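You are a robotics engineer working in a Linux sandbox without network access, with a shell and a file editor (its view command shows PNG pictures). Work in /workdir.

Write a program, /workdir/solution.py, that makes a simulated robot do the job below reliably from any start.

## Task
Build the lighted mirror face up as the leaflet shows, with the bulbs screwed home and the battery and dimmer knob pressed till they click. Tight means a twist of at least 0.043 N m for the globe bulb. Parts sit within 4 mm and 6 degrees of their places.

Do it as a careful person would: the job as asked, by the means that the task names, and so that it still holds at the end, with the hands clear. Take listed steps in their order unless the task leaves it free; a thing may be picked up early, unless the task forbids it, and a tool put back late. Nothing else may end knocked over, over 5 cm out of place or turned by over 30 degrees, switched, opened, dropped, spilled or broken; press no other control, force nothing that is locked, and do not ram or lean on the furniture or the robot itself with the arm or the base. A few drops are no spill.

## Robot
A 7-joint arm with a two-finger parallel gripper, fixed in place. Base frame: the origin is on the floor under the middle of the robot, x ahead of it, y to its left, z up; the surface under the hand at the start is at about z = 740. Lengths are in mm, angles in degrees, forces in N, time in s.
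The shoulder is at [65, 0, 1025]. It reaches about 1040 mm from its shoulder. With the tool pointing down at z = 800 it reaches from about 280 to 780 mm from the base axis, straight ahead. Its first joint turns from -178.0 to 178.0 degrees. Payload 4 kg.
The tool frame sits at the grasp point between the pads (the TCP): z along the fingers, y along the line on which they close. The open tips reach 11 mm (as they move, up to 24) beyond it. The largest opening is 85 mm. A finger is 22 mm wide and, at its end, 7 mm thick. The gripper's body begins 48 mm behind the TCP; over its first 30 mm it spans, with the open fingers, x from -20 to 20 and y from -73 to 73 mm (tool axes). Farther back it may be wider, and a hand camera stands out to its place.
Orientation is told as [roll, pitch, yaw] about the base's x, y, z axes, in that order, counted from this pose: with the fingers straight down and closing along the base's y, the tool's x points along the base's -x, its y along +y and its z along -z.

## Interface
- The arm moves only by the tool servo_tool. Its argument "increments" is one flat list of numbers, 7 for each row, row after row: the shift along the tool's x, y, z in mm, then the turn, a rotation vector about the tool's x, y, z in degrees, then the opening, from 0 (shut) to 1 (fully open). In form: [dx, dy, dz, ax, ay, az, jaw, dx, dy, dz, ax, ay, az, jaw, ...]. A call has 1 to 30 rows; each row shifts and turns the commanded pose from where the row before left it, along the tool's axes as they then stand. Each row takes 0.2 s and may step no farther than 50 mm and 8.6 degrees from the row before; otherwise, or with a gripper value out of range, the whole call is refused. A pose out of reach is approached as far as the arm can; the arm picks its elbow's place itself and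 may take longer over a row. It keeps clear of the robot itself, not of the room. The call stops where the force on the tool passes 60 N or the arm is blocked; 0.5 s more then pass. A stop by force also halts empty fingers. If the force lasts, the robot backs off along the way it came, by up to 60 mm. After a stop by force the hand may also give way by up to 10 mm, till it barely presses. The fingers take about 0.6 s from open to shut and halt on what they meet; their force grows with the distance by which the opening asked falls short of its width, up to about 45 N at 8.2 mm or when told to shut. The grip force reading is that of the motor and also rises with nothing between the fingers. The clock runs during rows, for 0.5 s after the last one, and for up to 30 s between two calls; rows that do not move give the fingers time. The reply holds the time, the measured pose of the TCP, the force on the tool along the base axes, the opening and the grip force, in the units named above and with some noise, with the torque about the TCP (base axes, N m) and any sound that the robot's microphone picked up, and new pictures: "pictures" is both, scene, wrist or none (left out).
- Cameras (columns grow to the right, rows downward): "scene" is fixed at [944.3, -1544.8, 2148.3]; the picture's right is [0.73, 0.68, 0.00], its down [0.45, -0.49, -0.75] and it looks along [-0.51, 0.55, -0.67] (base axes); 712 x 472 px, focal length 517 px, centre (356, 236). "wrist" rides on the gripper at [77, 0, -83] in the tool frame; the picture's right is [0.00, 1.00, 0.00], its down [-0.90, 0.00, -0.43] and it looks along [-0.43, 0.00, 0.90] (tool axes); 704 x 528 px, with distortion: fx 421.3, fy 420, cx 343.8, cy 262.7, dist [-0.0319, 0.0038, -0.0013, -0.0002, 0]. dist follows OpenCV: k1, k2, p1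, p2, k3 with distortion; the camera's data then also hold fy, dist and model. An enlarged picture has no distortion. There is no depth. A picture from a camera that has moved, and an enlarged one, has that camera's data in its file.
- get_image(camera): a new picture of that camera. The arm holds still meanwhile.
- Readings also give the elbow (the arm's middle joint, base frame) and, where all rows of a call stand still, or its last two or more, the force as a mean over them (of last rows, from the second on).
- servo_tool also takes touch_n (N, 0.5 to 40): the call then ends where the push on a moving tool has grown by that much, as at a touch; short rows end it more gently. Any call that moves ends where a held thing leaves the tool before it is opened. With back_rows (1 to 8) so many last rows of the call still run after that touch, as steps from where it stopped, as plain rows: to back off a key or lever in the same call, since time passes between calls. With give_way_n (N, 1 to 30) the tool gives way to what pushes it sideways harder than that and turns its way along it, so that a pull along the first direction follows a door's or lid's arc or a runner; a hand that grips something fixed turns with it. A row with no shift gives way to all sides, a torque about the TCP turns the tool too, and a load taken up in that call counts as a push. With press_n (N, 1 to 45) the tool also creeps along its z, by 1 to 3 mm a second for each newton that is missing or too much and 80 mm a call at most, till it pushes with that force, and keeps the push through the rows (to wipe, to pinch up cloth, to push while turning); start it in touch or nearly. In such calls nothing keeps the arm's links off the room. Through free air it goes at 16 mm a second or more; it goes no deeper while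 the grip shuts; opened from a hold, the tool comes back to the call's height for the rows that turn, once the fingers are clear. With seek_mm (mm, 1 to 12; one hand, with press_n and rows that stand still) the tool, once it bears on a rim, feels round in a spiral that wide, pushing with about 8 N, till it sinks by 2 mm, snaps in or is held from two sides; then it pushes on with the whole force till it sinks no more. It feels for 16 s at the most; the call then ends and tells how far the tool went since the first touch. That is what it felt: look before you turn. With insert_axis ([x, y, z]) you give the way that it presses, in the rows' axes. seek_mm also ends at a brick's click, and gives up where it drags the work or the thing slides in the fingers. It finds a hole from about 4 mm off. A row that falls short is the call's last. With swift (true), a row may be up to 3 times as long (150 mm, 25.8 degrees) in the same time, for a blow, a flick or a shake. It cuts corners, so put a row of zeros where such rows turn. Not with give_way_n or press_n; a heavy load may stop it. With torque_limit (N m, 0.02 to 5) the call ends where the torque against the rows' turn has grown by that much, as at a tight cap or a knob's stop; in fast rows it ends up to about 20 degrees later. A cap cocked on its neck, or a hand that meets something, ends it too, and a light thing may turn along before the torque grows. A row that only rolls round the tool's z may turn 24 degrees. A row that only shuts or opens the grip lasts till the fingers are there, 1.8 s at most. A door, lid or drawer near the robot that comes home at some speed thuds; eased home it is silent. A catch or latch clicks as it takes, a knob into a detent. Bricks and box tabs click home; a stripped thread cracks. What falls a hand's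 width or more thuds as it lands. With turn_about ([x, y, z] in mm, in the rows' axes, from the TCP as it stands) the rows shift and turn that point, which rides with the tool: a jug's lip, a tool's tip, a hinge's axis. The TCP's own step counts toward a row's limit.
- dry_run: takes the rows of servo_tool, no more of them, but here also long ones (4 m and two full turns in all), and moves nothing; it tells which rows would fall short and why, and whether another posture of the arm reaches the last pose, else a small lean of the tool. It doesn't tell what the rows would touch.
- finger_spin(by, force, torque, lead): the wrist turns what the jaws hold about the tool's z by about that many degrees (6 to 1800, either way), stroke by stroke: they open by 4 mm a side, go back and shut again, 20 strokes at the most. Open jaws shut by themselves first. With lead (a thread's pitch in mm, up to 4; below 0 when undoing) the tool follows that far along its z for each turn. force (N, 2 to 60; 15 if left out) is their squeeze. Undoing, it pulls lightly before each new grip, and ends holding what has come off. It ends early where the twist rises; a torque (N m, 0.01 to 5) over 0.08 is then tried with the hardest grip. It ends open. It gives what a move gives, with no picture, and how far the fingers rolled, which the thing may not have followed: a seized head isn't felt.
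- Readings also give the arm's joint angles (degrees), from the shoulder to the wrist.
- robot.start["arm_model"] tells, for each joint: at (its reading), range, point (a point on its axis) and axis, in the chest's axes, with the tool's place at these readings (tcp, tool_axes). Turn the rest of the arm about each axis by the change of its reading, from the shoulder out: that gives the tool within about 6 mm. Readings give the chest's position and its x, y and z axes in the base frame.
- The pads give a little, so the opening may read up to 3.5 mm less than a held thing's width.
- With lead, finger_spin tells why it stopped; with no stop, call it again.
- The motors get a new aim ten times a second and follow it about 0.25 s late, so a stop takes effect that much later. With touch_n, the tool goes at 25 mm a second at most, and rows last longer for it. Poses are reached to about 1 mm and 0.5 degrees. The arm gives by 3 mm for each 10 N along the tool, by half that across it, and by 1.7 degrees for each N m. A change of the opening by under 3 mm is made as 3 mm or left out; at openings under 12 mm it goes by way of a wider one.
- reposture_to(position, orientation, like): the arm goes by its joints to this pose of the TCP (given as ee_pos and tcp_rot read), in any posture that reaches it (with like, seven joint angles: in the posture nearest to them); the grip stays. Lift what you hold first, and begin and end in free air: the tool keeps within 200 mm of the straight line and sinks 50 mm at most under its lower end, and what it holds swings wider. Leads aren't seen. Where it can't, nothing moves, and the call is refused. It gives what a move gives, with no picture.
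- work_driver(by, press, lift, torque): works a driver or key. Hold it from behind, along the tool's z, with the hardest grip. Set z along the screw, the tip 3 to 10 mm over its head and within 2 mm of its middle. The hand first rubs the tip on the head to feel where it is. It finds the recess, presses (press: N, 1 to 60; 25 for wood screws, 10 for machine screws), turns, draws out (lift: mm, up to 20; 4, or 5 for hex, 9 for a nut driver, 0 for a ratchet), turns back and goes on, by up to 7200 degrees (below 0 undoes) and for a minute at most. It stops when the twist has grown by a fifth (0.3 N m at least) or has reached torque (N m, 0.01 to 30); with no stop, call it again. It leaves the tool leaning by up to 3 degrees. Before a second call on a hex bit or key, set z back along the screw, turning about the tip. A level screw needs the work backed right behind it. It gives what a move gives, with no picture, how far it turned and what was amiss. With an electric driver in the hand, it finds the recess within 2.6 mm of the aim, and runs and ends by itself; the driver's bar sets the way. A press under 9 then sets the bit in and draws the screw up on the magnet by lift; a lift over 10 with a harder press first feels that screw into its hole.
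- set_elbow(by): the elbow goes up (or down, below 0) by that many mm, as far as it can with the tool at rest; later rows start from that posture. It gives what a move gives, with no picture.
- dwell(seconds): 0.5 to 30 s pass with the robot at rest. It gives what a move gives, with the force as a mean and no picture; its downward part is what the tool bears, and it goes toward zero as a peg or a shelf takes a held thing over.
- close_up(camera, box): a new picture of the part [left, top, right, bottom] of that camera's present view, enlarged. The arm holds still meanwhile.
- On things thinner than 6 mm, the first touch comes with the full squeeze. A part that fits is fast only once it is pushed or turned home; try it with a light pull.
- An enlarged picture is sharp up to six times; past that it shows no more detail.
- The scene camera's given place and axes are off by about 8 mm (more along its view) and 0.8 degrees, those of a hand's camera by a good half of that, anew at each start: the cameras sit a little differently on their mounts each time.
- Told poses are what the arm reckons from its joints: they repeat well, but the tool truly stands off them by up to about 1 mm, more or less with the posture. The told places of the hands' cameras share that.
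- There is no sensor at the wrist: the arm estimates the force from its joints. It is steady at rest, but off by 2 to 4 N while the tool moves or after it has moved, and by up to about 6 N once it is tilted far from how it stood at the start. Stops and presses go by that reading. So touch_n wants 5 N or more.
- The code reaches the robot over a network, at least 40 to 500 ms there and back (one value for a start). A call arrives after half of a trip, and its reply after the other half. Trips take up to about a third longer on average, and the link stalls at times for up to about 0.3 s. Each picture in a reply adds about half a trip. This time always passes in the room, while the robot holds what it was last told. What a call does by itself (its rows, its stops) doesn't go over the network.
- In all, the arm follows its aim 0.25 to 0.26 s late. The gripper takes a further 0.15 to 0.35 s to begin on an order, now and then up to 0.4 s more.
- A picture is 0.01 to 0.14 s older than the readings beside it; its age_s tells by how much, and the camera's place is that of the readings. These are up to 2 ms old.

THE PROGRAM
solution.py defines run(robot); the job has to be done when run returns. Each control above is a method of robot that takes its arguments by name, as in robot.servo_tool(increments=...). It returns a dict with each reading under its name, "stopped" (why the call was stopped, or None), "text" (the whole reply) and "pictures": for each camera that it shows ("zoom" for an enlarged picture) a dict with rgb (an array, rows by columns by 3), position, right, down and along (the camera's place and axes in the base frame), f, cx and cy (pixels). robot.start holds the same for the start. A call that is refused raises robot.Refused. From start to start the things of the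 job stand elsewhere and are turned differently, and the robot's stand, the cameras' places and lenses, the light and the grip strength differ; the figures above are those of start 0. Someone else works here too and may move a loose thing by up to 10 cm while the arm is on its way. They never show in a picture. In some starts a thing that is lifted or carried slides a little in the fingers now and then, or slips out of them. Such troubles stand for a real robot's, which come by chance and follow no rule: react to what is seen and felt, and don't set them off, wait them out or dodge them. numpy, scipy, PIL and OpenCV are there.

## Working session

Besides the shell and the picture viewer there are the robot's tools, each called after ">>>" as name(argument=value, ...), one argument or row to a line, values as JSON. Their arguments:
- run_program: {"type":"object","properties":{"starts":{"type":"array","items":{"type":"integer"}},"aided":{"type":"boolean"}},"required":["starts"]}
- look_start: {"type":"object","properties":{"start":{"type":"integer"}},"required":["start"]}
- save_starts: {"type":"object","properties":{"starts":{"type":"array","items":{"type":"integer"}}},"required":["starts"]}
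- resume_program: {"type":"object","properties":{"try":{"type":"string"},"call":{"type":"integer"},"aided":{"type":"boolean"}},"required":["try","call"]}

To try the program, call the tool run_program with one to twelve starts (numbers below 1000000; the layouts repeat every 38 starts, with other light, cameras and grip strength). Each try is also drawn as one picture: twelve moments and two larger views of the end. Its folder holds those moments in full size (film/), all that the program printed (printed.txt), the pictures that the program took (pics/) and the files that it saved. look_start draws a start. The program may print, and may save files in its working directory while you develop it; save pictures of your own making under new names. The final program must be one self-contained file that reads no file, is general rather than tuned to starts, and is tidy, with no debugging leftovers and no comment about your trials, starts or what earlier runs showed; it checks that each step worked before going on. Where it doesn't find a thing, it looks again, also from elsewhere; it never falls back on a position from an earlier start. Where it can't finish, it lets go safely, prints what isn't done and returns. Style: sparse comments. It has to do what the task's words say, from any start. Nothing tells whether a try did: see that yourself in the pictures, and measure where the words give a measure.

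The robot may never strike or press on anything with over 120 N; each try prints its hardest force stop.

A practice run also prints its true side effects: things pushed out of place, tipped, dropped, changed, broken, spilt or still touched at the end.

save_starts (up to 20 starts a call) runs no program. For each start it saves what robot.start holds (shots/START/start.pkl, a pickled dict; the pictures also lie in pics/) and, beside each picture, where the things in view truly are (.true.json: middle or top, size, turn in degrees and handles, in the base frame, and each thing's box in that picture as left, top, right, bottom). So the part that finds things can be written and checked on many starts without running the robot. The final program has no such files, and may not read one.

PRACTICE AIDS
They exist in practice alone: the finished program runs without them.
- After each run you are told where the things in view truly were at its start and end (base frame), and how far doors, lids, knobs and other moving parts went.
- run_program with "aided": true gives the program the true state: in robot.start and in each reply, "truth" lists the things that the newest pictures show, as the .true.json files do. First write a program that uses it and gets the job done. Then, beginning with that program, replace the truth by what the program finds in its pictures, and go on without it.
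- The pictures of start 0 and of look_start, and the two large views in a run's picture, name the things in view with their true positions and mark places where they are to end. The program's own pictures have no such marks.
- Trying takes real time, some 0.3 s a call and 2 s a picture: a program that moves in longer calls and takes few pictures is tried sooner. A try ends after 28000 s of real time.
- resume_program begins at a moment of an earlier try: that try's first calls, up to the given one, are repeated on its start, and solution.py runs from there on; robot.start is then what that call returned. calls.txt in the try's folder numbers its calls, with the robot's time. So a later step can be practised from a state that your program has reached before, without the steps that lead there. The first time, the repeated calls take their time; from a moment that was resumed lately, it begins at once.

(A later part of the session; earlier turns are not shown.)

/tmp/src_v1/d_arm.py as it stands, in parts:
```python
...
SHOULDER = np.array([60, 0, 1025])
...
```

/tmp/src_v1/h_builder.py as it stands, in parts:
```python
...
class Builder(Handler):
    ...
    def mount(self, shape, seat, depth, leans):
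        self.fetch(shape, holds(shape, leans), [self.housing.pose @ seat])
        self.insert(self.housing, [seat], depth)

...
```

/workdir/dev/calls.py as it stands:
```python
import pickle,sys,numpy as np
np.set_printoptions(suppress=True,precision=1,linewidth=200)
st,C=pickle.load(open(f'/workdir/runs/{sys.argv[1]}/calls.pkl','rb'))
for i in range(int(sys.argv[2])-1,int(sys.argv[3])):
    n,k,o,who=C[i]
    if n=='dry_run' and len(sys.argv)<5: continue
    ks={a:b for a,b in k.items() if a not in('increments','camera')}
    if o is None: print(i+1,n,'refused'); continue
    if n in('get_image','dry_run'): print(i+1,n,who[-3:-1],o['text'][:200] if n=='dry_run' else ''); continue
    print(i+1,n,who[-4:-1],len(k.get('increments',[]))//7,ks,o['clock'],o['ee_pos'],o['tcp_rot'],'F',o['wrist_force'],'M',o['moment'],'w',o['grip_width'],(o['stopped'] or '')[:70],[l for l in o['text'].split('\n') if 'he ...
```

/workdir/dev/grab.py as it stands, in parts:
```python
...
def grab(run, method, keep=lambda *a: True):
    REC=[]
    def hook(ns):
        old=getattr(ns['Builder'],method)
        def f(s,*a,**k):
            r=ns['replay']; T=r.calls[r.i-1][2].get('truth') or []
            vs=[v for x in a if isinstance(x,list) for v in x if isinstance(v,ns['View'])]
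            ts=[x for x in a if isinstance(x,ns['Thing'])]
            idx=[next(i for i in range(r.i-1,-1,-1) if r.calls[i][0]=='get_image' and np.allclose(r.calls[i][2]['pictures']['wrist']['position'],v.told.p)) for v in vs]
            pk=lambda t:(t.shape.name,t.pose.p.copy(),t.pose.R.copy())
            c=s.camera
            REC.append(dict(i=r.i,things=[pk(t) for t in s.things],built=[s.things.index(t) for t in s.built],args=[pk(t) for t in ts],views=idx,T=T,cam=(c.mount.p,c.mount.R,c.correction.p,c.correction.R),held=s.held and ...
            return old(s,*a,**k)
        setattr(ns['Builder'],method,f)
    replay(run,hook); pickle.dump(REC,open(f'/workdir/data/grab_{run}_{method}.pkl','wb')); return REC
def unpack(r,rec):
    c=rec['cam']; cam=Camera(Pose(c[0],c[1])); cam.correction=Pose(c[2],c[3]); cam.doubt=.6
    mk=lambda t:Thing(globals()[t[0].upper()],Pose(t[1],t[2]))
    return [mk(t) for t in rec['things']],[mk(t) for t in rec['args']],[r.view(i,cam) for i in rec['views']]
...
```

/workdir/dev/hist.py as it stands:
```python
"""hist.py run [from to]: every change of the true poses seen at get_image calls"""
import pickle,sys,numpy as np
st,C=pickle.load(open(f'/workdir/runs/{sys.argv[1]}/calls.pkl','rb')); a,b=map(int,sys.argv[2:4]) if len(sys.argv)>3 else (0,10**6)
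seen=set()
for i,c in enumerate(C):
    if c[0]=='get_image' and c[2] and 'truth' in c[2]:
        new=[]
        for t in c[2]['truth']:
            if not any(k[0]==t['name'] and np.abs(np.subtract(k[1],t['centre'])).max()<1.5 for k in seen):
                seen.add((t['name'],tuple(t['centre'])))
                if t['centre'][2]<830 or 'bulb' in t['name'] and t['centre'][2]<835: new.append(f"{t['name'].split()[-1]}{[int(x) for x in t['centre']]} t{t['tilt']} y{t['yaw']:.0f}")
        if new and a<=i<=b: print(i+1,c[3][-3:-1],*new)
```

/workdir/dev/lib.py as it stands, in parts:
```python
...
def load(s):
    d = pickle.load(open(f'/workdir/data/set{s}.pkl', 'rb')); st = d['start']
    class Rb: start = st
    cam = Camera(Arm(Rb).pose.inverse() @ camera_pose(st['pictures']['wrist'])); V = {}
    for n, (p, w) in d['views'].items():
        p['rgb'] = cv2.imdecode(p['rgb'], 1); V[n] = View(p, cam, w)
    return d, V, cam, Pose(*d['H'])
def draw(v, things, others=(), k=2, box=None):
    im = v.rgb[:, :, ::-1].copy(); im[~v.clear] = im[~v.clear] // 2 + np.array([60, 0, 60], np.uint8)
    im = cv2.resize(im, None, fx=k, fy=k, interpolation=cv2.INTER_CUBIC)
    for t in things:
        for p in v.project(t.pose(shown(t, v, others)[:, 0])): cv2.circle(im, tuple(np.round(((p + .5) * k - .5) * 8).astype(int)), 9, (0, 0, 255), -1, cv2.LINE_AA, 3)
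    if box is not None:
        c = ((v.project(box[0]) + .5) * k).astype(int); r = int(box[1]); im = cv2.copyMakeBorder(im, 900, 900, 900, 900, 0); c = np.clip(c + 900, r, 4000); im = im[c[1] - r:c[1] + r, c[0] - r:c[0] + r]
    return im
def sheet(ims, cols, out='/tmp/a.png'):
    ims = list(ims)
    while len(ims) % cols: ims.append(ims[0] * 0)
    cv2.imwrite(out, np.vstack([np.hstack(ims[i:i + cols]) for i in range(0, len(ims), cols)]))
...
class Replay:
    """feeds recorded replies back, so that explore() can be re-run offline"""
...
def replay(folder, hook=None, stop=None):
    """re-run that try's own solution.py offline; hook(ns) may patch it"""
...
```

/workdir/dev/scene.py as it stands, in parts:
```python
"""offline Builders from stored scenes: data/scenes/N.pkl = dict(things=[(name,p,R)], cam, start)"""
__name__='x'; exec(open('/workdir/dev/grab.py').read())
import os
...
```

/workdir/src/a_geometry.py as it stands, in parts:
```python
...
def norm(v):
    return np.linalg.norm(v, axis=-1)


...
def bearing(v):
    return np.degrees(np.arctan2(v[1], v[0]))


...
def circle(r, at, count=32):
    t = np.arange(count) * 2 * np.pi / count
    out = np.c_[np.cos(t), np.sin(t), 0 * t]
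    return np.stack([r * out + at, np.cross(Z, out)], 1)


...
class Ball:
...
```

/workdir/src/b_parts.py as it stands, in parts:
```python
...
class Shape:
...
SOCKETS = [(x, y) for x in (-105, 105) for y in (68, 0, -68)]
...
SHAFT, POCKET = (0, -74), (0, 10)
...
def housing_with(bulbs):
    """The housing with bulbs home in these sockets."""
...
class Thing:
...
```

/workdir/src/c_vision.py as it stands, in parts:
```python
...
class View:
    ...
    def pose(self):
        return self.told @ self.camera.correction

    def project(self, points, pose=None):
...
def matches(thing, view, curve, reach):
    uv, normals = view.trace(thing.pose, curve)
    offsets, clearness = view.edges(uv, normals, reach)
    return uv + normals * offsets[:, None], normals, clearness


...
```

```bash
cd /workdir && cat > /tmp/g1.py <<'EOF'
__name__='x'; exec(open('/workdir/dev/grab.py').read())
def grab2(run, method):
    REC=[]
    def hook(ns):
        old=getattr(ns['Builder'],method)
        def f(s,*a,**k):
            r=ns['replay']; T=r.calls[r.i-1][2].get('truth') or []
            vs=[v for x in a if isinstance(x,list) for v in x if isinstance(v,ns['View'])]
            ts=[x for x in a if isinstance(x,ns['Thing'])]
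            idx=[next(i for i in range(r.i-1,-1,-1) if r.calls[i][0]=='get_image' and np.allclose(r.calls[i][2]['pictures']['wrist']['position'],v.told.p)) for v in vs]
            pk=lambda t:(t.shape.name,t.pose.p.copy(),t.pose.R.copy())
            c=s.camera
            REC.append(dict(i=r.i,things=[pk(t) for t in s.things],built=[s.things.index(t) for t in s.built],args=[pk(t) for t in ts],views=idx,T=T,cam=(c.mount.p,c.mount.R,c.correction.p,c.correction.R),held=s.held and pk(s.held), nb=len(s.housing.shape.solids)-8))
            if r.i>640: raise SystemExit
            return old(s,*a,**k)
        setattr(ns['Builder'],method,f)
    replay(run,hook); pickle.dump(REC,open(f'/workdir/data/grab_{run}_{method}.pkl','wb')); return REC
print(len(grab2(sys.argv[1],'track')))
EOF
(time python /tmp/g1.py 030_start0) 2>&1 | tail -4 & (time python /tmp/g1.py 030_start33) 2>&1 | tail -4; wait
```

```text
real	2m32.896s
user	2m46.470s
sys	0m0.843s

real	3m16.171s
user	3m20.014s
sys	0m1.022s
```

```bash
cd /workdir && cat > /tmp/g2.py <<'EOF'
__name__='x'; exec(open('/workdir/dev/grab.py').read())
run=sys.argv[1]; r=Replay(run); REC=pickle.load(open(f'data/grab_{run}_track.pkl','rb'))
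want=list(map(int,sys.argv[2:])); ims=[]
for rec in REC:
    if rec['i'] in want:
        th,args,vs=unpack(r,rec); h=th[0]
        socks=sorted(SOCKETS,key=lambda s:-norm(h.pose((*s,0))-SHOULDER)); h.shape=housing_with(socks[:rec['nb']])
        T=[t for t in rec['T'] if 'housing' in t['name'] or 'pane' in t['name']]
        print(rec['i'],rec['nb'],h.pose.p,bearing(h.pose.R[:,0]),[(t['name'],t['centre'],t['yaw']) for t in T])
        for v in vs[-2:]: ims.append(draw(v,[h,*[th[i] for i in rec['built']]],th,k=1))
sheet(ims,2)
EOF
python /tmp/g2.py 030_start33 565 588 594 600;  cp /tmp/a.png /tmp/b.png; python /tmp/g2.py 030_start0 491 497 502 508
```

```text
565 4 [400.72 470.67 785.9 ] -44.40869891531087 [('mirror housing', [400.0, 471.0, 777.0], -45.0), ('mirror pane', [400.0, 472.0, 787.0], -45.0)]
588 5 [400.37 471.43 785.9 ] -43.68637022418647 [('mirror housing', [400.0, 471.0, 777.0], -45.0), ('mirror pane', [400.0, 472.0, 787.0], -45.0)]
594 5 [400.37 471.43 785.9 ] -43.68637022418647 [('mirror housing', [400.0, 471.0, 777.0], -45.0), ('mirror pane', [400.0, 472.0, 787.0], -45.0)]
600 5 [400.37 471.43 785.9 ] -43.68637022418647 [('mirror housing', [400.0, 471.0, 777.0], -45.0), ('mirror pane', [400.0, 472.0, 787.0], -45.0)]
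491 6 [330.01 542.05 785.88] -45.35866359111845 [('mirror housing', [330.0, 542.0, 777.0], -45.0), ('mirror pane', [330.0, 543.0, 787.0], -45.0)]
497 6 [330.01 542.05 785.88] -45.35866359111845 [('mirror housing', [330.0, 542.0, 777.0], -45.0), ('mirror pane', [330.0, 543.0, 787.0], -45.0)]
502 6 [330.53 541.83 785.87] -45.48021884938038 [('mirror housing', [330.0, 542.0, 777.0], -45.0), ('mirror pane', [330.0, 543.0, 787.0], -45.0)]
508 6 [330.53 541.83 785.87] -45.48021884938038 [('mirror housing', [330.0, 542.0, 777.0], -45.0), ('mirror pane', [330.0, 543.0, 787.0], -45.0)]
```

View /tmp/b.png

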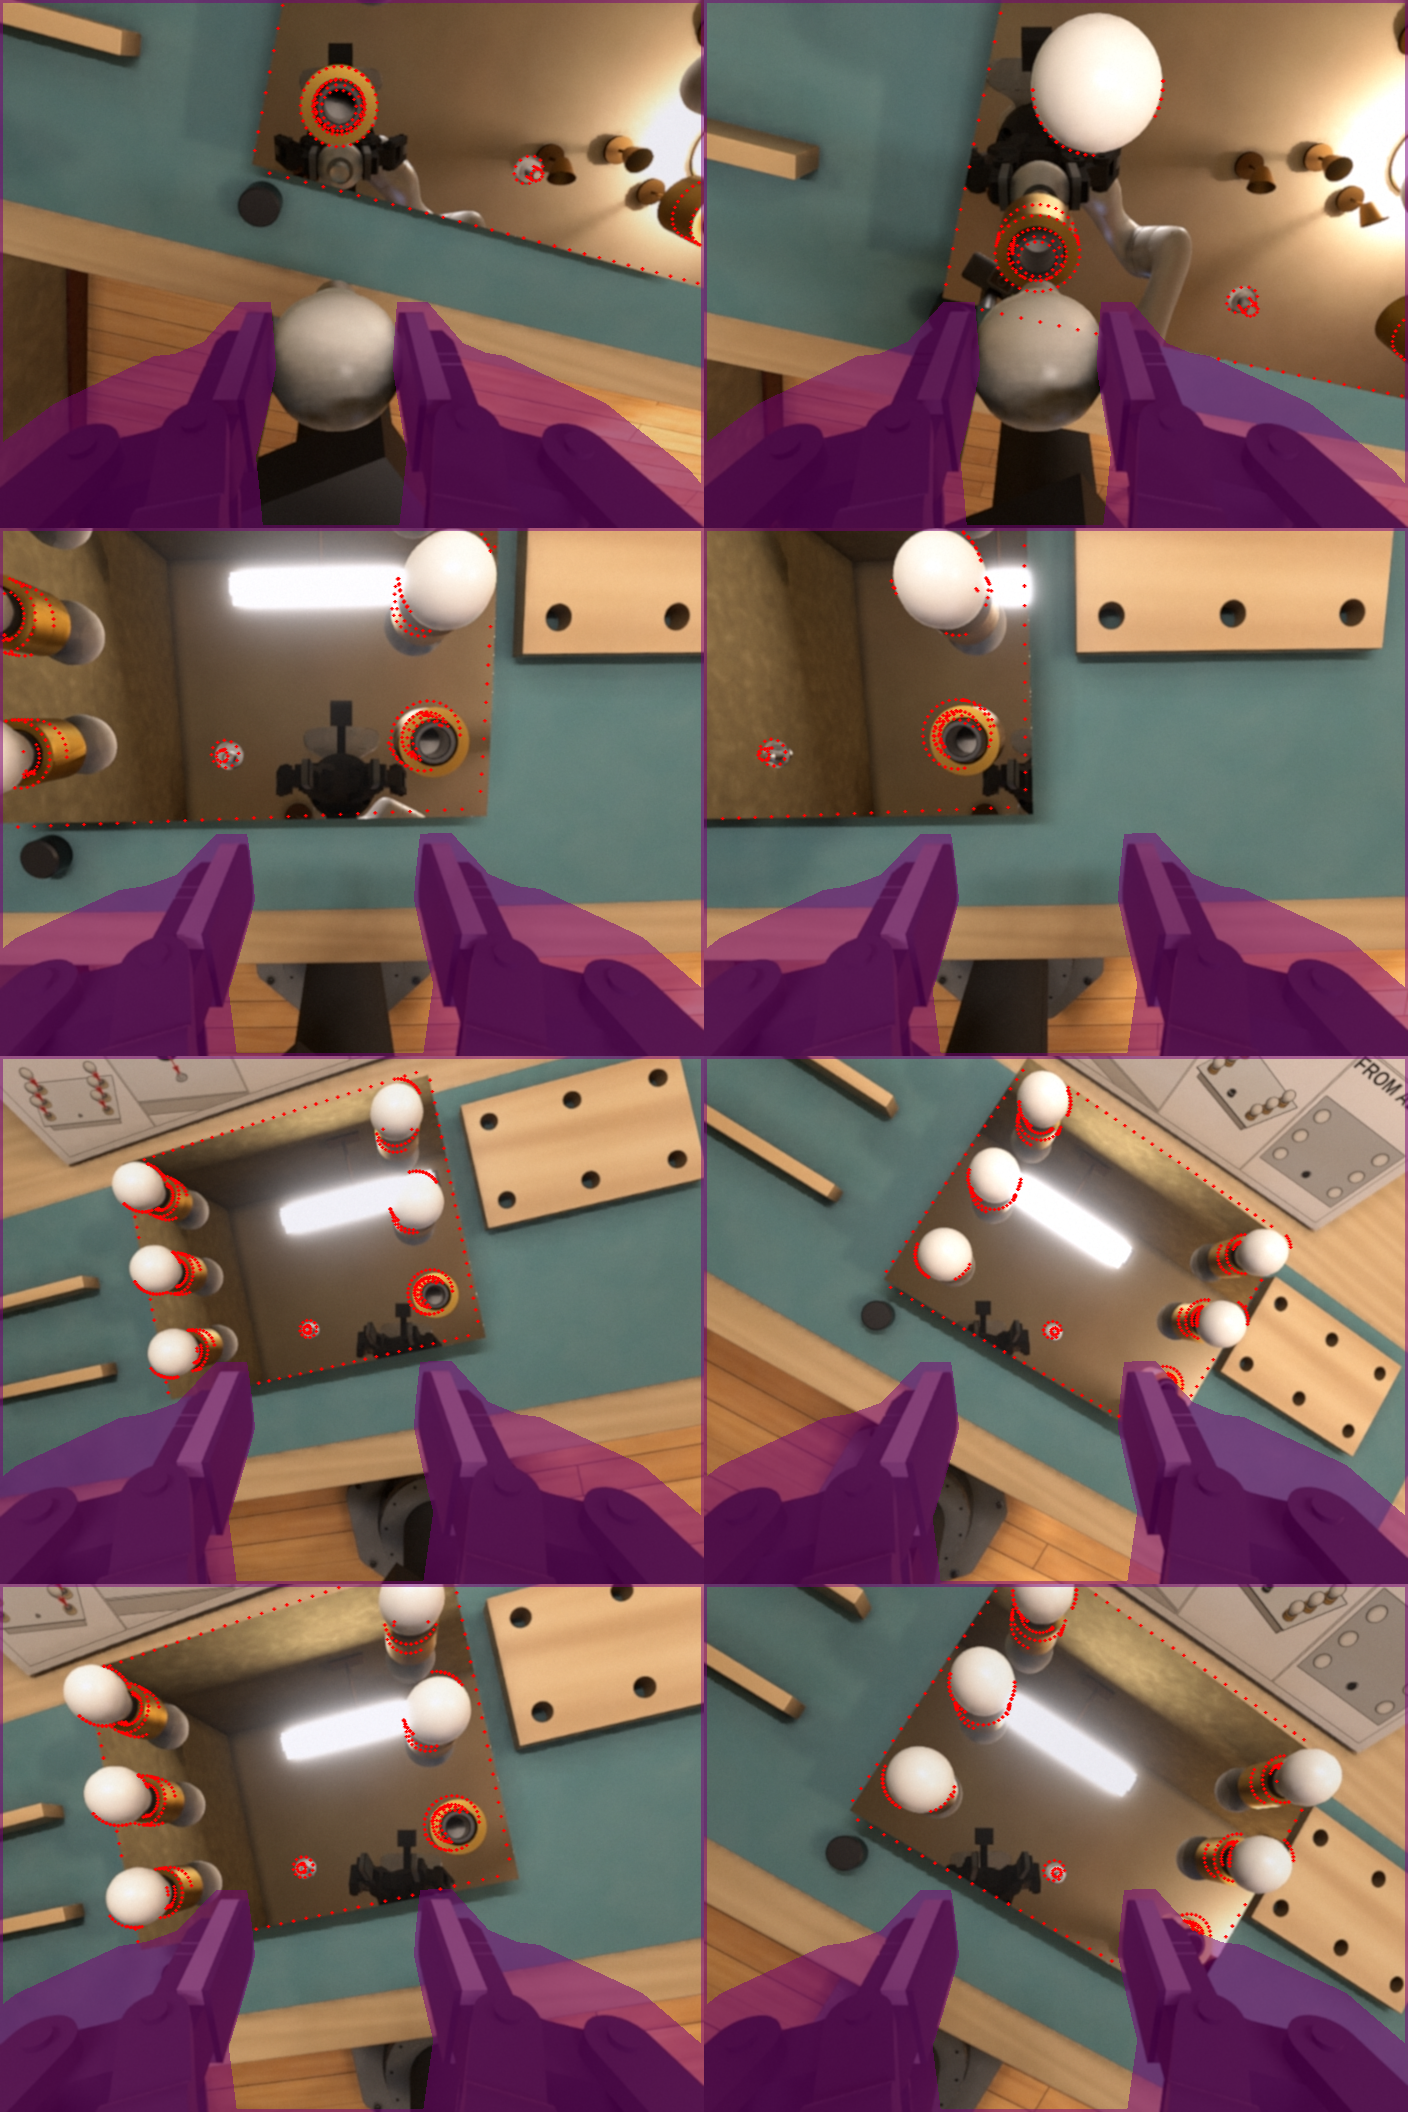

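View /tmp/a.png

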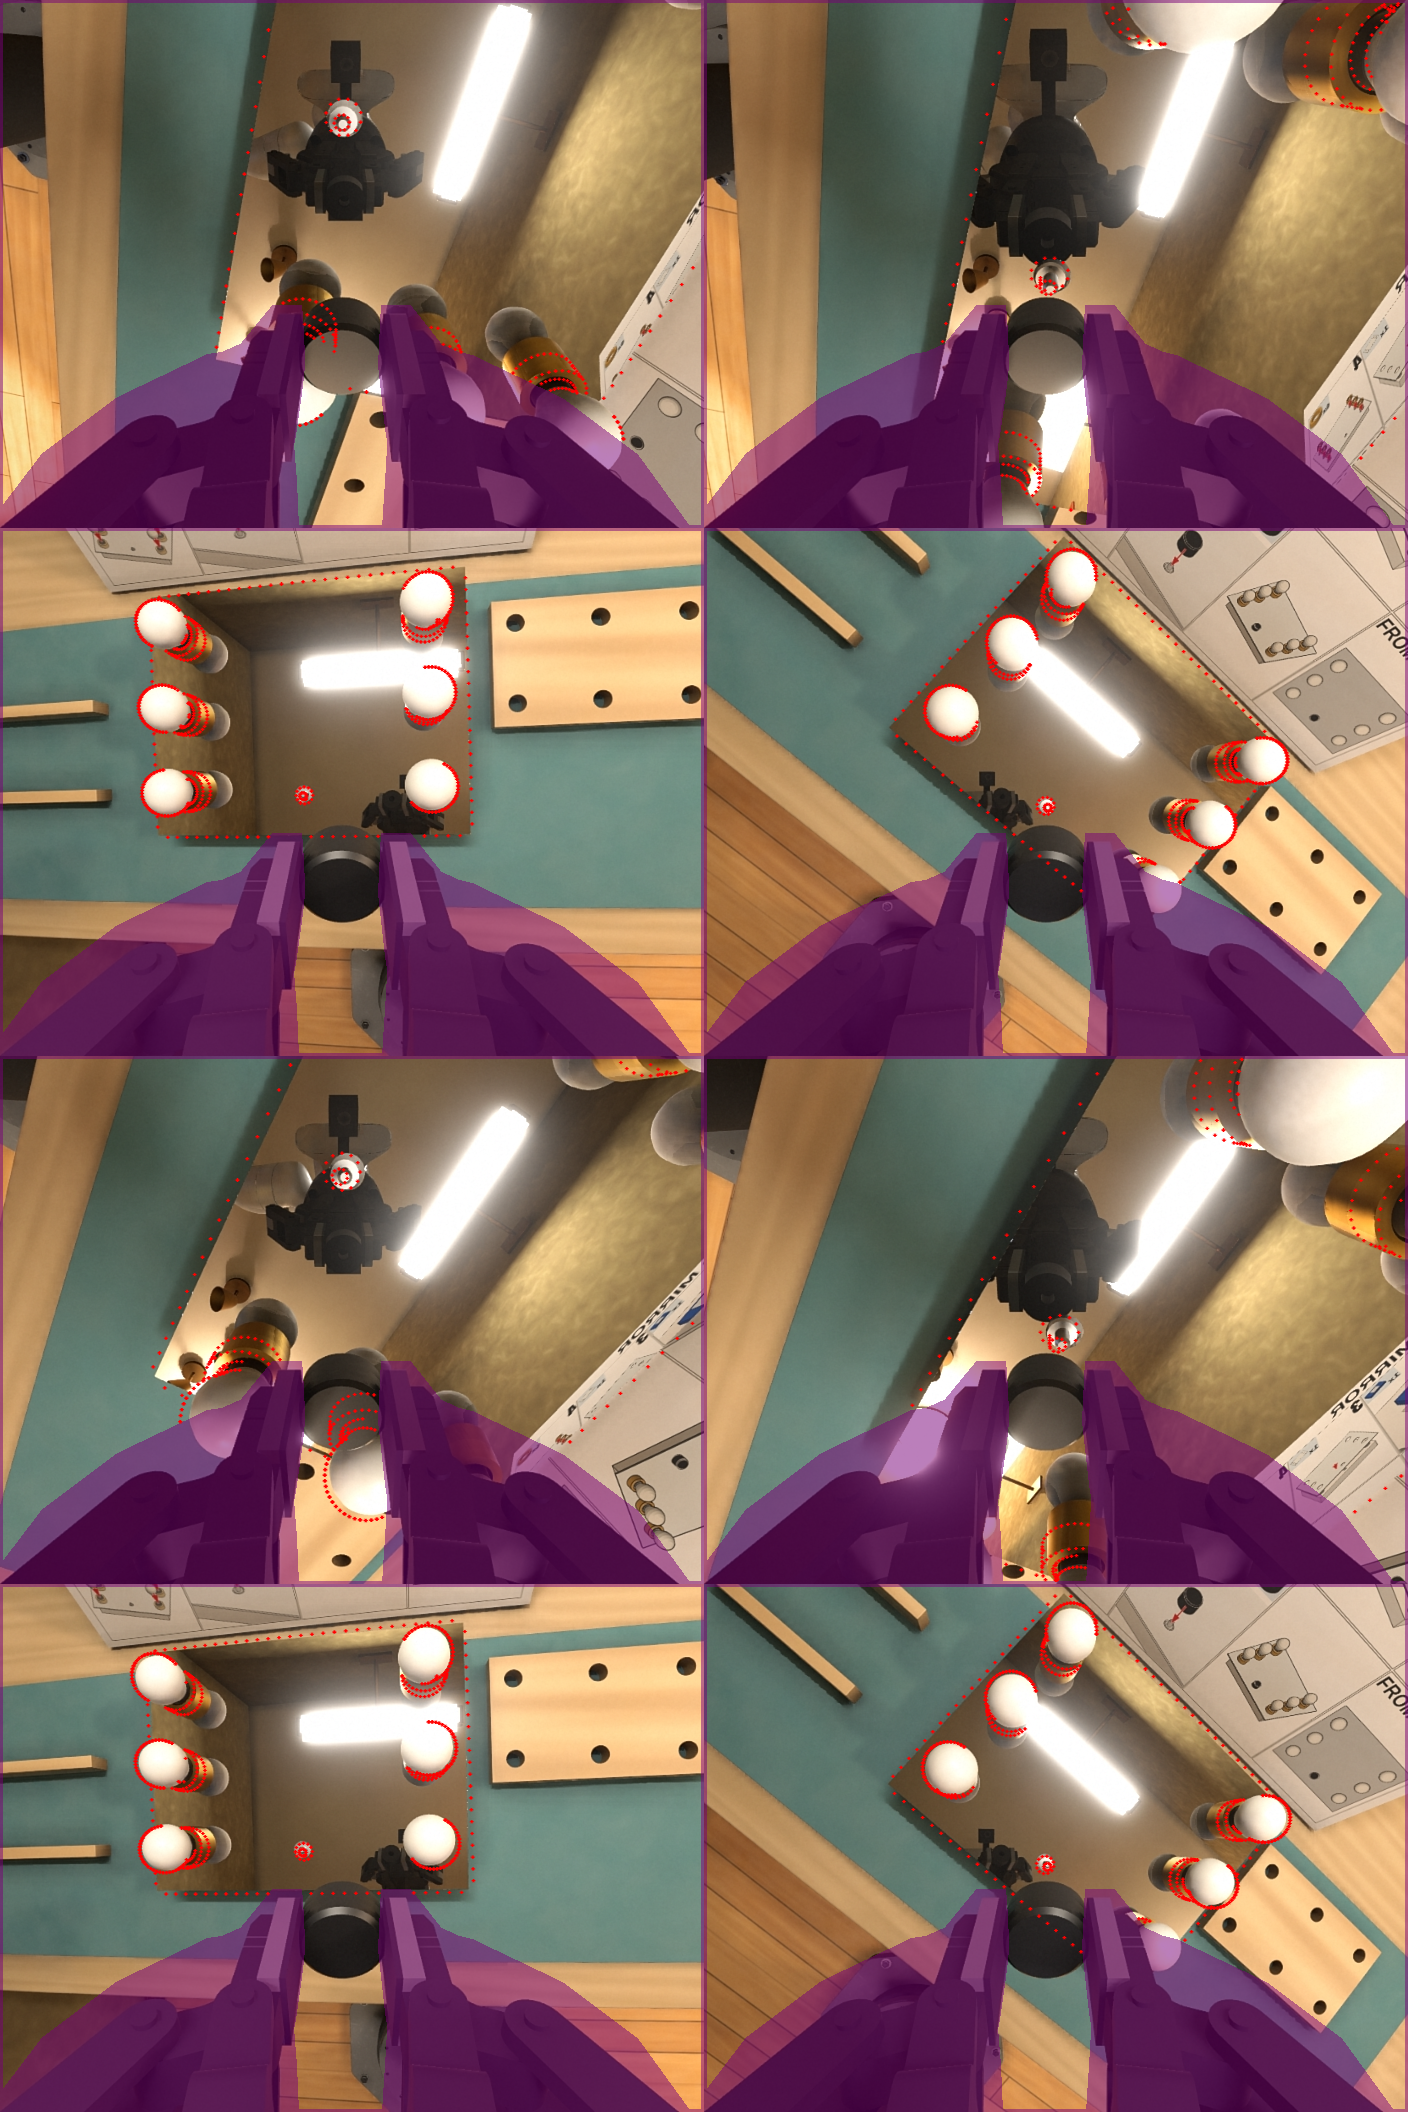

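```bash
cd /workdir && sed -n 195,232p runs/030_start2/log.txt | cut -c1-220; python dev/hist.py 030_start2 380 480 | cut -c1-250
```

```text
[387] in hand bulb@[106   0 132] t2/0 err[-0.9 -0.   0.6] [0.79 0.7 ] change [-0.04 -0.05  0.23] [1.85 1.05 0.02]
[387] track housing 0.75 [-0.43  0.08 -0.  ] housing@[ 0  1 46] t0/0 err[-0.7  0.2  9. ]
[389] entry [-0.16  0.85  0.05]
[390] lowered [ 0.24 -0.35 -0.65] False [-2.0, 0.7, 1.3]
[393] in seat bulb@[105   0  99] t0/0 err[-0.8  0.9  1.7] 0.73 0.73 [-0.33 -0.32  8.73]
[397] spin None 400.0 [438.4 432.8 845. ] 54.1
[398] spin None 400.0 [438.1 432.7 841.9] 54.1
[399] spin the twist at the wrist rose to the torque asked for 252.0 [438.7 432.  840.4] 54.1
[400] spin the twist at the wrist rose to the torque asked for 2.0 [438.5 432.2 840.9] 53.1
[402] in seat bulb@[105   0  90] t0/0 err[-0.6  0.6  1.3] 0.94 0.94 [ 0.   -0.44  0.34]
[402] ===== bulb 5 1016.0
[405] in seat ring@[-105  -68   57] t1/0 err[-1.   0.1  1. ] 0.94 0.94 [-0.18 -0.8   1.07]
[408] in seat bulb@[-105  -67   89] t0 0.24 0.24 [-0.17 -0.09 -0.83]
[413] track housing 0.65 [-0.35 -0.37 -0.  ] housing@[ 0  0 46] t0/0 err[-1.1  0.8  9. ]
[413] in seat bulb@[-106  -68   85] t0 0.24 0.24 [-0.03  0.24 -5.32]
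[413] shift bulb@[315 161  19] t73/68 err[-1.8  1.6  0.9]
[418] inspected bulb@[315 161  19] t66/68 err[-0.9  1.7  0. ]
[418] found
[421] pick bulb@[315 162  18] t68/68 err[-0.2  3.  -1.6] 0.84 moved [ 0.76  1.44 -1.82] lean 68.0 jaw 52.6 roll -132.33 ease 23.38
[424] gripped 37.5 [ 0.91  0.   14.32]
[428] in hand bulb@[ 257 -190  101] t69/68 err[-1.1 -1.  -0.3] [0.78 0.63] change [-0.17 -0.03  0.02] [ 0.48  0.77 -0.  ]
[437] inspected bulb@[ 228 -141   25] t68/68 err[-1.4  0.5  0.2]
[437] found bulb@[167 -39  26] t67/68 err[-1.6  0.2  0.9]
[440] pick bulb@[ 228 -141   25] t68/68 err[-1.4 -0.3  0.1] 0.86 moved [-0.06 -0.77 -0.08] lean 15.0 jaw 52.6 roll 68.93 ease 18.19
[443] gripped 37.3 [-0.57  0.    8.85]
[447] in hand bulb@[-92 -95 190] t1/1 err[-0.6  0.2  0.3] [0.84 0.75] change [ 0.88 -0.13  1.4 ] [ 0.45 -0.15 -0.  ]
[447] track housing 0.62 [-0.26  0.73  0.  ] housing@[ 0  1 46] t0/0 err[-1.3  1.5  9. ]
[449] in hand bulb@[-111  -70  131] t1/0 err[-1.   0.7  0.5] [0.74 0.65] change [ 0.07  0.01 -0.06] [ 0.79 -0.14 -0.01]
[449] track housing 0.55 [ 1.55 -1.08 -0.  ] housing@[ 2  1 46] t0/0 err[0.2 0.4 9. ]
[451] entry [ 0.03  0.05 -0.1 ]
[452] lowered [0.03 0.25 4.5 ] True [-0.5, 0.3, 1.9]
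[453] STOPPED stopped in row 10: it sank and bears again, or is held from two sides; the commanded pose is now the measured one
[453] SOUGHT [-6.37  2.75 -0.8 ] stopped in row 10: it sank and bears again, or is held from two sides; the commanded pose is now the measured one
[456] in seat bulb@[-111  -68   95] t1 0.04 0.04 [0.46 2.74 4.73]
[461] track housing 0.23 [-5.07 -1.96  0.  ] housing@[-1 -4 46] t0/0 err[-4.9 -1.5  9. ]
[467] track housing 0.16 [4.76 0.07 0.  ] housing@[ 5  4 46] t0/0 err[5.  0.5 9. ]
[473] track housing 0.17 [ 5.06  0.02 -0.  ] housing@[ 5  4 46] t0/0 err[5.3 0.5 9. ]
[473] TROUBLE fit_bulb the housing was not found again
393 ['fit_bulb', 'install'] bulb[439, 432, 829] t0 y90
402 ['fit_bulb', 'install'] bulb[439, 432, 821] t0 y91
435 ['inspect', 'close_looks'] bulb[429, 253, 762] t68 y132
456 ['fit_bulb', 'install'] bulb[35, 642, 772] t153 y22
459 ['measure', 'close_looks'] bulb[1, 657, 762] t67 y87
```

```bash
cd /workdir && cat > /tmp/g3.py <<'EOF'
__name__='x'; exec(open('/workdir/dev/grab.py').read())
run='030_start0'; r=Replay(run); REC=pickle.load(open(f'data/grab_{run}_track.pkl','rb'))
ims=[]
for rec in REC:
    if rec['i'] in (491,502) or rec is REC[1] :
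        th,args,vs=unpack(r,rec); h=th[0]
        for v in vs[-2:]:
            ims.append(draw(v,[],th,k=6,box=(h.pose((*SHAFT,6)),200)) if rec is not REC[1] else draw(v,[],th,k=6,box=(h.pose((*SHAFT,6)),200)))
sheet(ims,3)
EOF
sed -i 's/c = np.clip(c + 900, r, 4000)/c = np.clip(c + 900, r, 9000)/' dev/lib.py; python /tmp/g3.py
```

```text
(no output)
```

View /tmp/a.png

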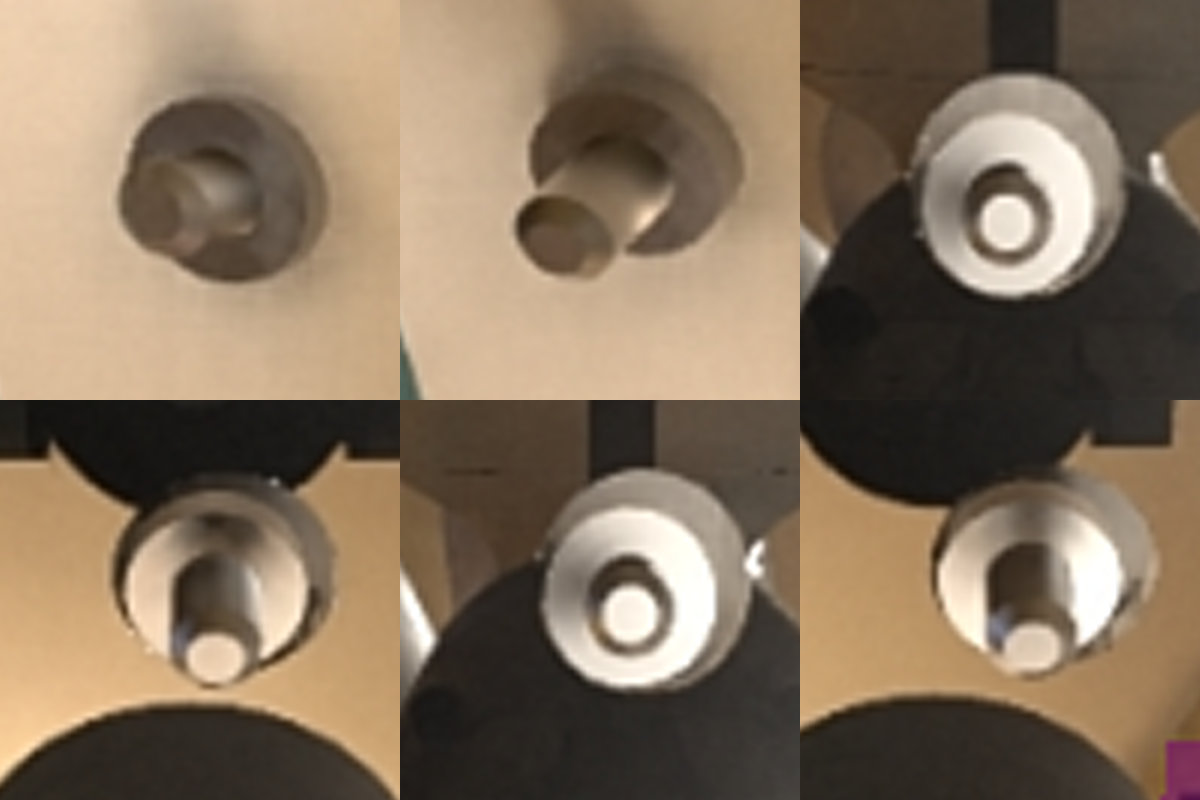

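```bash
cd /workdir && cat > /tmp/g4.py <<'EOF'
__name__='x'; exec(open('/workdir/dev/grab.py').read())
run='030_start0'; r=Replay(run); REC=pickle.load(open(f'data/grab_{run}_track.pkl','rb'))
V=[]
for rec in REC:
    if rec['i'] in (491,502) or rec is REC[1] :
        th,args,vs=unpack(r,rec); V+=vs[-2:]
        if rec['i']==491: h=th[0]
for name,r0,z0 in (('tip',1.9,12),('collar',6,3),('chamfer',3,11),('foot',3,3),('collarfoot',6,0)):
  for vs in (V[2:],V[:2],V):
    best=None
    x=np.array([0,0,z0,r0],float)
    for reach in (3,2,1.5,1.2):
        pairs=[]
        for v in vs:
            t=Thing(Shape('c',10,[Ball(.01,(0,0,-99))],[circle(x[3],(SHAFT[0]+x[0],SHAFT[1]+x[1],x[2]),24)]),h.pose)
            pairs.append((v,*matches(t,v,t.shape.edges,reach)))
        def res(x):
            c=circle(x[3],(SHAFT[0]+x[0],SHAFT[1]+x[1],x[2]),24)
            return np.concatenate([((v.project(h.pose(c[:,0]))-s)*n).sum(1)*np.sqrt(w) for v,s,n,w in pairs]+[0.1*(x-[0,0,z0,r0])])
        o=least_squares(res,x,loss='cauchy',f_scale=.4); x=o.x
    print(name,len(vs),x,np.median(np.abs(o.fun)))
EOF
python /tmp/g4.py
```

```text
tip 4 [ 0.12  0.9  12.52  1.76] 0.344210401969805
tip 2 [ 0.39 -0.88  9.62  2.04] 0.34643739113715555
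tip 6 [ 0.06  0.86 12.55  1.75] 0.3847295129935785
collar 4 [0.27 1.04 3.03 6.06] 0.3332347995363584
collar 2 [0.03 0.76 3.08 5.96] 0.2523585630401171
collar 6 [0.12 0.97 3.27 6.02] 0.3874094784388328
chamfer 4 [ 0.19  0.63 10.35  3.14] 0.27346018959340435
chamfer 2 [ 0.26  0.52 10.19  2.88] 0.19756482900522737
chamfer 6 [ 0.04  0.77 10.6   2.96] 0.3220181641174512
foot 4 [0.23 0.73 4.42 2.78] 0.3593968011670987
foot 2 [0.08 0.51 2.77 3.01] 0.08511261404210868
foot 6 [0.3  0.88 3.51 2.91] 0.3942245305481722
collarfoot 4 [0.29 1.06 2.78 6.07] 0.2741781890432483
collarfoot 2 [ 0.61 -0.65 -1.41  6.55] 0.4530676133551136
collarfoot 6 [0.12 0.97 3.22 6.03] 0.3792968411987967
```

```bash
cd /workdir && cut -c1-220 runs/030_start24/log.txt | sed -n 18,90p
```

```text
[45]    level knob [179.82 597.34 753.9 ] 2.63 118.74 115.98 290
[45] found knob@[-122 -171   14] t0/0 err[-0.1  0.4 -0.1]
[45] ===== the battery 52.3
[48] pick battery@[  -6 -155   14] t0/0 err[ 0.2 -0.5  0.1] yaw-0.3 0.94 moved [-0.17 -0.27 -0.13] lean 0.0 jaw 60 roll 5.96 ease 65.9
[51] gripped 45.3 [ 0.01  0.   16.53]
[55] in hand battery@[ 57   9 119] t0/0 err[ 0.2  0.2 -0.5] yaw-0.5 [0.91 0.83] change [-0.57  0.2   0.49] [-0.32  0.02 -0.02]
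[55] track housing 0.76 [ 0.18  0.01 -0.  ] housing@[ 0  0 46] t0/0 err[-0.4 -0.2  9. ]
[57] in hand battery@[ 1 10 81] t0/0 err[ 0.3 -0.7 -0.6] yaw0.3 [0.92 0.84] change [-0.12  0.01  0.14] [0.04 0.04 0.01]
[57] track housing 0.58 [ 0.1   0.02 -0.01] housing@[ 0  0 46] t0/0 err[-0.3 -0.2  9. ]
[59] entry [0.93 0.11 0.76]
[60] lowered [0.33 0.11 0.16] False [2.0, 0.1, -0.6]
[63] in seat battery@[ 1  9 48] t3/7 err[ 0.3 -0.2  0.2] yaw-0.4 0.87 0.87 [ 0.37 -1.07 12.2 ]
[67] touched [-0.16  0.1  -0.77]
[68]    pressed [-0.36  0.1  -1.77] [-0.3, -0.6, 3.4]
[69]    pressed [-0.26  0.3  -2.27] [-1.3, -3.5, 6.1]
[70]    pressed [-0.46  0.2  -5.97] [0.0, -1.4, 6.4]
[71]    pressed [-0.46  0.2  -6.07] [-0.4, -2.3, 8.5]
[72]    pressed [-0.46  0.3  -6.07] [-0.6, -2.6, 9.8]
[73]    pressed [-0.46  0.3  -6.07] [-1.0, -3.7, 12.1]
[74]    pressed [-0.46  0.3  -6.07] [-1.3, -4.3, 13.5]
[75]    pressed [-0.36  0.4  -6.17] [-1.8, -5.4, 16.1]
[76]    pressed [-0.36  0.4  -6.17] [-2.1, -5.8, 17.1]
[77]    pressed [-0.36  0.5  -6.17] [-2.5, -6.9, 19.5]
[78]    pressed [-0.36  0.5  -6.17] [-1.7, -6.7, 20.4]
[79]    pressed [-0.36  0.5  -6.27] [-2.4, -7.8, 22.8]
[80]    pressed [-0.26  0.6  -6.27] [-2.3, -8.0, 24.2]
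[81]    pressed [-0.26  0.7  -6.27] [-2.9, -9.1, 26.6]
[82]    pressed [-0.16  1.   -6.27] [-3.0, -9.7, 27.6]
[83]    pressed [-0.06  1.   -6.57] [-3.5, -10.4, 28.8]
[84]    pressed [ 0.04  1.   -6.77] [-3.9, -11.5, 31.3]
[86] TROUBLE install the battery did not click
[90] in seat battery@[ 0  9 45] t0/8 err[-0.8 -0.9  2.9] yaw0.3 0.87 0.87 [ 0.05 -0.87  8.88]
[94] touched [ 0.24 -0.2  -3.26]
[95]    pressed [ 0.24 -0.2  -3.36] [-0.6, -1.4, 7.3]
[96]    pressed [ 0.24 -0.2  -3.46] [-1.4, -3.4, 11.2]
[97]    pressed [ 0.24 -0.1  -3.46] [-2.1, -4.9, 14.6]
[98]    pressed [ 0.24 -0.1  -3.46] [-2.6, -5.9, 17.3]
[99]    pressed [ 0.24 -0.   -3.56] [-2.9, -6.5, 18.4]
[100]    pressed [ 0.34 -0.   -3.56] [-3.5, -7.7, 20.9]
[101]    pressed [ 0.34  0.1  -3.56] [-3.9, -8.1, 22.0]
[102]    pressed [ 0.44  0.2  -3.66] [-4.4, -9.1, 24.6]
[103]    pressed [ 0.44  0.2  -3.76] [-4.8, -9.7, 25.6]
[104]    pressed [ 0.54  0.2  -3.86] [-5.3, -10.9, 28.1]
[105]    pressed [ 0.64  0.3  -3.96] [-5.4, -11.3, 29.3]
[106]    pressed [ 0.64  0.3  -4.06] [-5.9, -11.8, 30.5]
[107]    pressed [ 0.74  0.4  -4.16] [-5.2, -11.8, 32.7]
[108]    pressed [ 0.74  0.5  -4.26] [-5.4, -12.2, 33.9]
[109]    pressed [ 0.84  0.5  -4.36] [-5.8, -13.4, 36.2]
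[110]    pressed [ 0.84  0.6  -4.56] [-6.2, -14.2, 37.5]
[111]    pressed [ 0.84  1.   -5.06] [-6.9, -13.1, 38.5]
[113] TROUBLE install the battery did not click
[117] in seat battery@[-1 11 47] t1/10 err[-1.2 -1.2  4.1] yaw0.1 0.78 0.78 [-0.73  0.67 11.16]
[121] touched [ 0.04  0.8  -4.23]
[122]    pressed [ 0.04  0.3  -4.43] [-2.0, -2.7, 7.0]
[123]    pressed [ 0.04  0.3  -4.43] [-2.6, -4.4, 10.5]
[124]    pressed [ 0.14  0.4  -4.53] [-3.6, -6.0, 14.1]
[125]    pressed [ 0.14  0.4  -4.53] [-4.2, -7.4, 16.3]
[126]    pressed [ 0.14  0.5  -4.53] [-4.5, -7.8, 17.8]
[127]    pressed [ 0.24  0.5  -4.53] [-5.2, -9.0, 20.3]
[128]    pressed [ 0.24  0.6  -4.63] [-5.2, -9.6, 21.4]
[129]    pressed [ 0.24  0.6  -4.63] [-6.1, -10.9, 24.1]
[130]    pressed [ 0.34  0.7  -4.63] [-6.3, -11.3, 25.2]
[131]    pressed [ 0.34  0.8  -4.73] [-6.8, -12.2, 27.5]
[132]    pressed [ 0.44  0.9  -4.73] [-7.3, -13.1, 29.0]
[133]    pressed [ 0.44  0.9  -4.73] [-7.6, -12.8, 30.8]
[134]    pressed [ 0.44  1.   -4.93] [-8.1, -13.4, 32.1]
[135]    pressed [ 0.44  1.1  -4.93] [-7.4, -13.6, 34.3]
[136]    pressed [ 0.44  1.1  -5.03] [-7.7, -14.2, 35.3]
[137]    pressed [ 0.44  1.2  -5.03] [-8.5, -15.4, 37.3]
[138]    pressed [ 0.54  1.3  -5.13] [-8.6, -16.0, 39.2]
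[140] TROUBLE install the battery did not click
[144] in seat battery@[-1 12 47] t1/10 err[-1.5 -0.9  3.6] yaw-0.1 0.79 0.79 [-1.16  2.1  10.66]
[148] touched [-0.66  0.6  -4.33]
```

```bash
cd /workdir && cat > /tmp/pics.py <<'EOF'
"""pics.py run cols scale idx... : tile wrist pictures of these call numbers"""
import pickle,sys,cv2,numpy as np
st,C=pickle.load(open(f'/workdir/runs/{sys.argv[1]}/calls.pkl','rb')); cols=int(sys.argv[2]); k=float(sys.argv[3]); ims=[]
for a in sys.argv[4:]:
    i=int(a)-1
    while not (C[i][2] and C[i][2].get('pictures')): i-=1
    im=cv2.imdecode(list(C[i][2]['pictures'].values())[0]['rgb'],1)[:,:,::-1].copy(); im=cv2.resize(im,None,fx=k,fy=k,interpolation=cv2.INTER_AREA if k<1 else cv2.INTER_CUBIC)
    cv2.putText(im,str(i+1),(5,20),0,.7,(0,255,255),2); ims.append(im)
while len(ims)%cols: ims.append(ims[0]*0)
cv2.imwrite('/tmp/a.png',np.vstack([np.hstack(ims[i:i+cols]) for i in range(0,len(ims),cols)]))
EOF
cp /tmp/pics.py dev/pics.py; python dev/pics.py 030_start24 2 1 57 63 90 117; python dev/hist.py 030_start24 50 150 | cut -c1-200; python dev/calls.py 030_start24 57 70 | cut -c1-260
```

```text
57 ['install', 'insert'] pack[395, 637, 822] t0 y134
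63 ['persist', 'install'] pack[394, 636, 788] t7 y134
90 ['install', 'look'] pack[395, 637, 782] t8 y134
117 ['install', 'look'] housing[389, 632, 777] t0 y-46 pack[396, 639, 783] t10 y134
144 ['install', 'look'] knob[181, 599, 754] t0 y-87
57 get_image ['install', 'insert'] 
58 servo_tool ['carry', 'follow', 'move'] 2 {} 99.9 [393.7, 636.9, 824.9] [-0.1, 0.6, -45.9] F [0.6, 1.0, -2.4] M [-0.19, 0.31, 0.05] w 45.3  [] 
59 servo_tool ['carry', 'follow', 'move'] 2 {} 101.0 [395.2, 637.2, 815.9] [-0.3, 0.1, -45.9] F [1.5, 1.8, -2.2] M [-0.32, 0.28, 0.09] w 45.3  [] 
60 servo_tool ['install', 'insert', 'move'] 4 {'touch_n': 7} 102.5 [394.6, 637.2, 805.3] [0.1, -0.2, -46.0] F [2.0, 0.1, -0.6] M [-0.13, 0.19, 0.11] w 45.3  [] 
61 servo_tool ['release', 'grip', 'stay'] 1 {} 103.7 [393.7, 636.8, 804.1] [0.3, 0.3, -46.0] F [1.1, 2.5, -0.7] M [-0.34, 0.25, 0.03] w 55.2  [] 
62 servo_tool ['release', 'back_off', 'move'] 4 {} 105.2 [394.4, 636.9, 849.3] [0.4, 0.3, -46.0] F [0.1, 0.6, -2.0] M [-0.19, 0.2, -0.1] w 55.2  [] 
63 get_image ['persist', 'install'] 
64 servo_tool ['press_home', 'grip', 'stay'] 1 {} 107.3 [394.0, 636.9, 849.3] [0.3, 0.3, -46.0] F [1.5, 0.5, -1.7] M [-0.15, 0.4, -0.14] w 0.0  [] 
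66 servo_tool ['travel', 'follow', 'move'] 12 {} 110.7 [394.0, 633.9, 836.0] [0.0, 7.8, -118.0] F [0.4, -0.1, -2.3] M [-0.1, 0.0, -0.13] w 0.0  [] 
67 servo_tool ['install', 'press_home', 'move'] 7 {'touch_n': 6} 113.1 [393.1, 633.9, 819.4] [0.2, 7.7, -117.9] F [0.6, -1.0, -0.6] M [0.0, 0.13, 0.02] w 0.0 stopped in row 7: the force on the tool changed by as much as was aske [] 
68 servo_tool ['install', 'press_home', 'move'] 4 {} 114.6 [392.9, 633.9, 818.4] [0.3, 8.2, -117.6] F [-0.3, -0.6, 3.4] M [-0.22, -0.06, 0.02] w 0.0  [] 
69 servo_tool ['install', 'press_home', 'move'] 2 {} 115.8 [393.0, 634.1, 817.9] [0.2, 8.1, -117.7] F [-1.3, -3.5, 6.1] M [-0.12, 0.11, -0.01] w 0.0  [] 
70 servo_tool ['install', 'press_home', 'move'] 2 {} 116.9 [392.8, 634.0, 814.2] [0.2, 8.1, -117.6] F [0.0, -1.4, 6.4] M [-0.24, 0.22, 0.12] w 0.0  [] 
```

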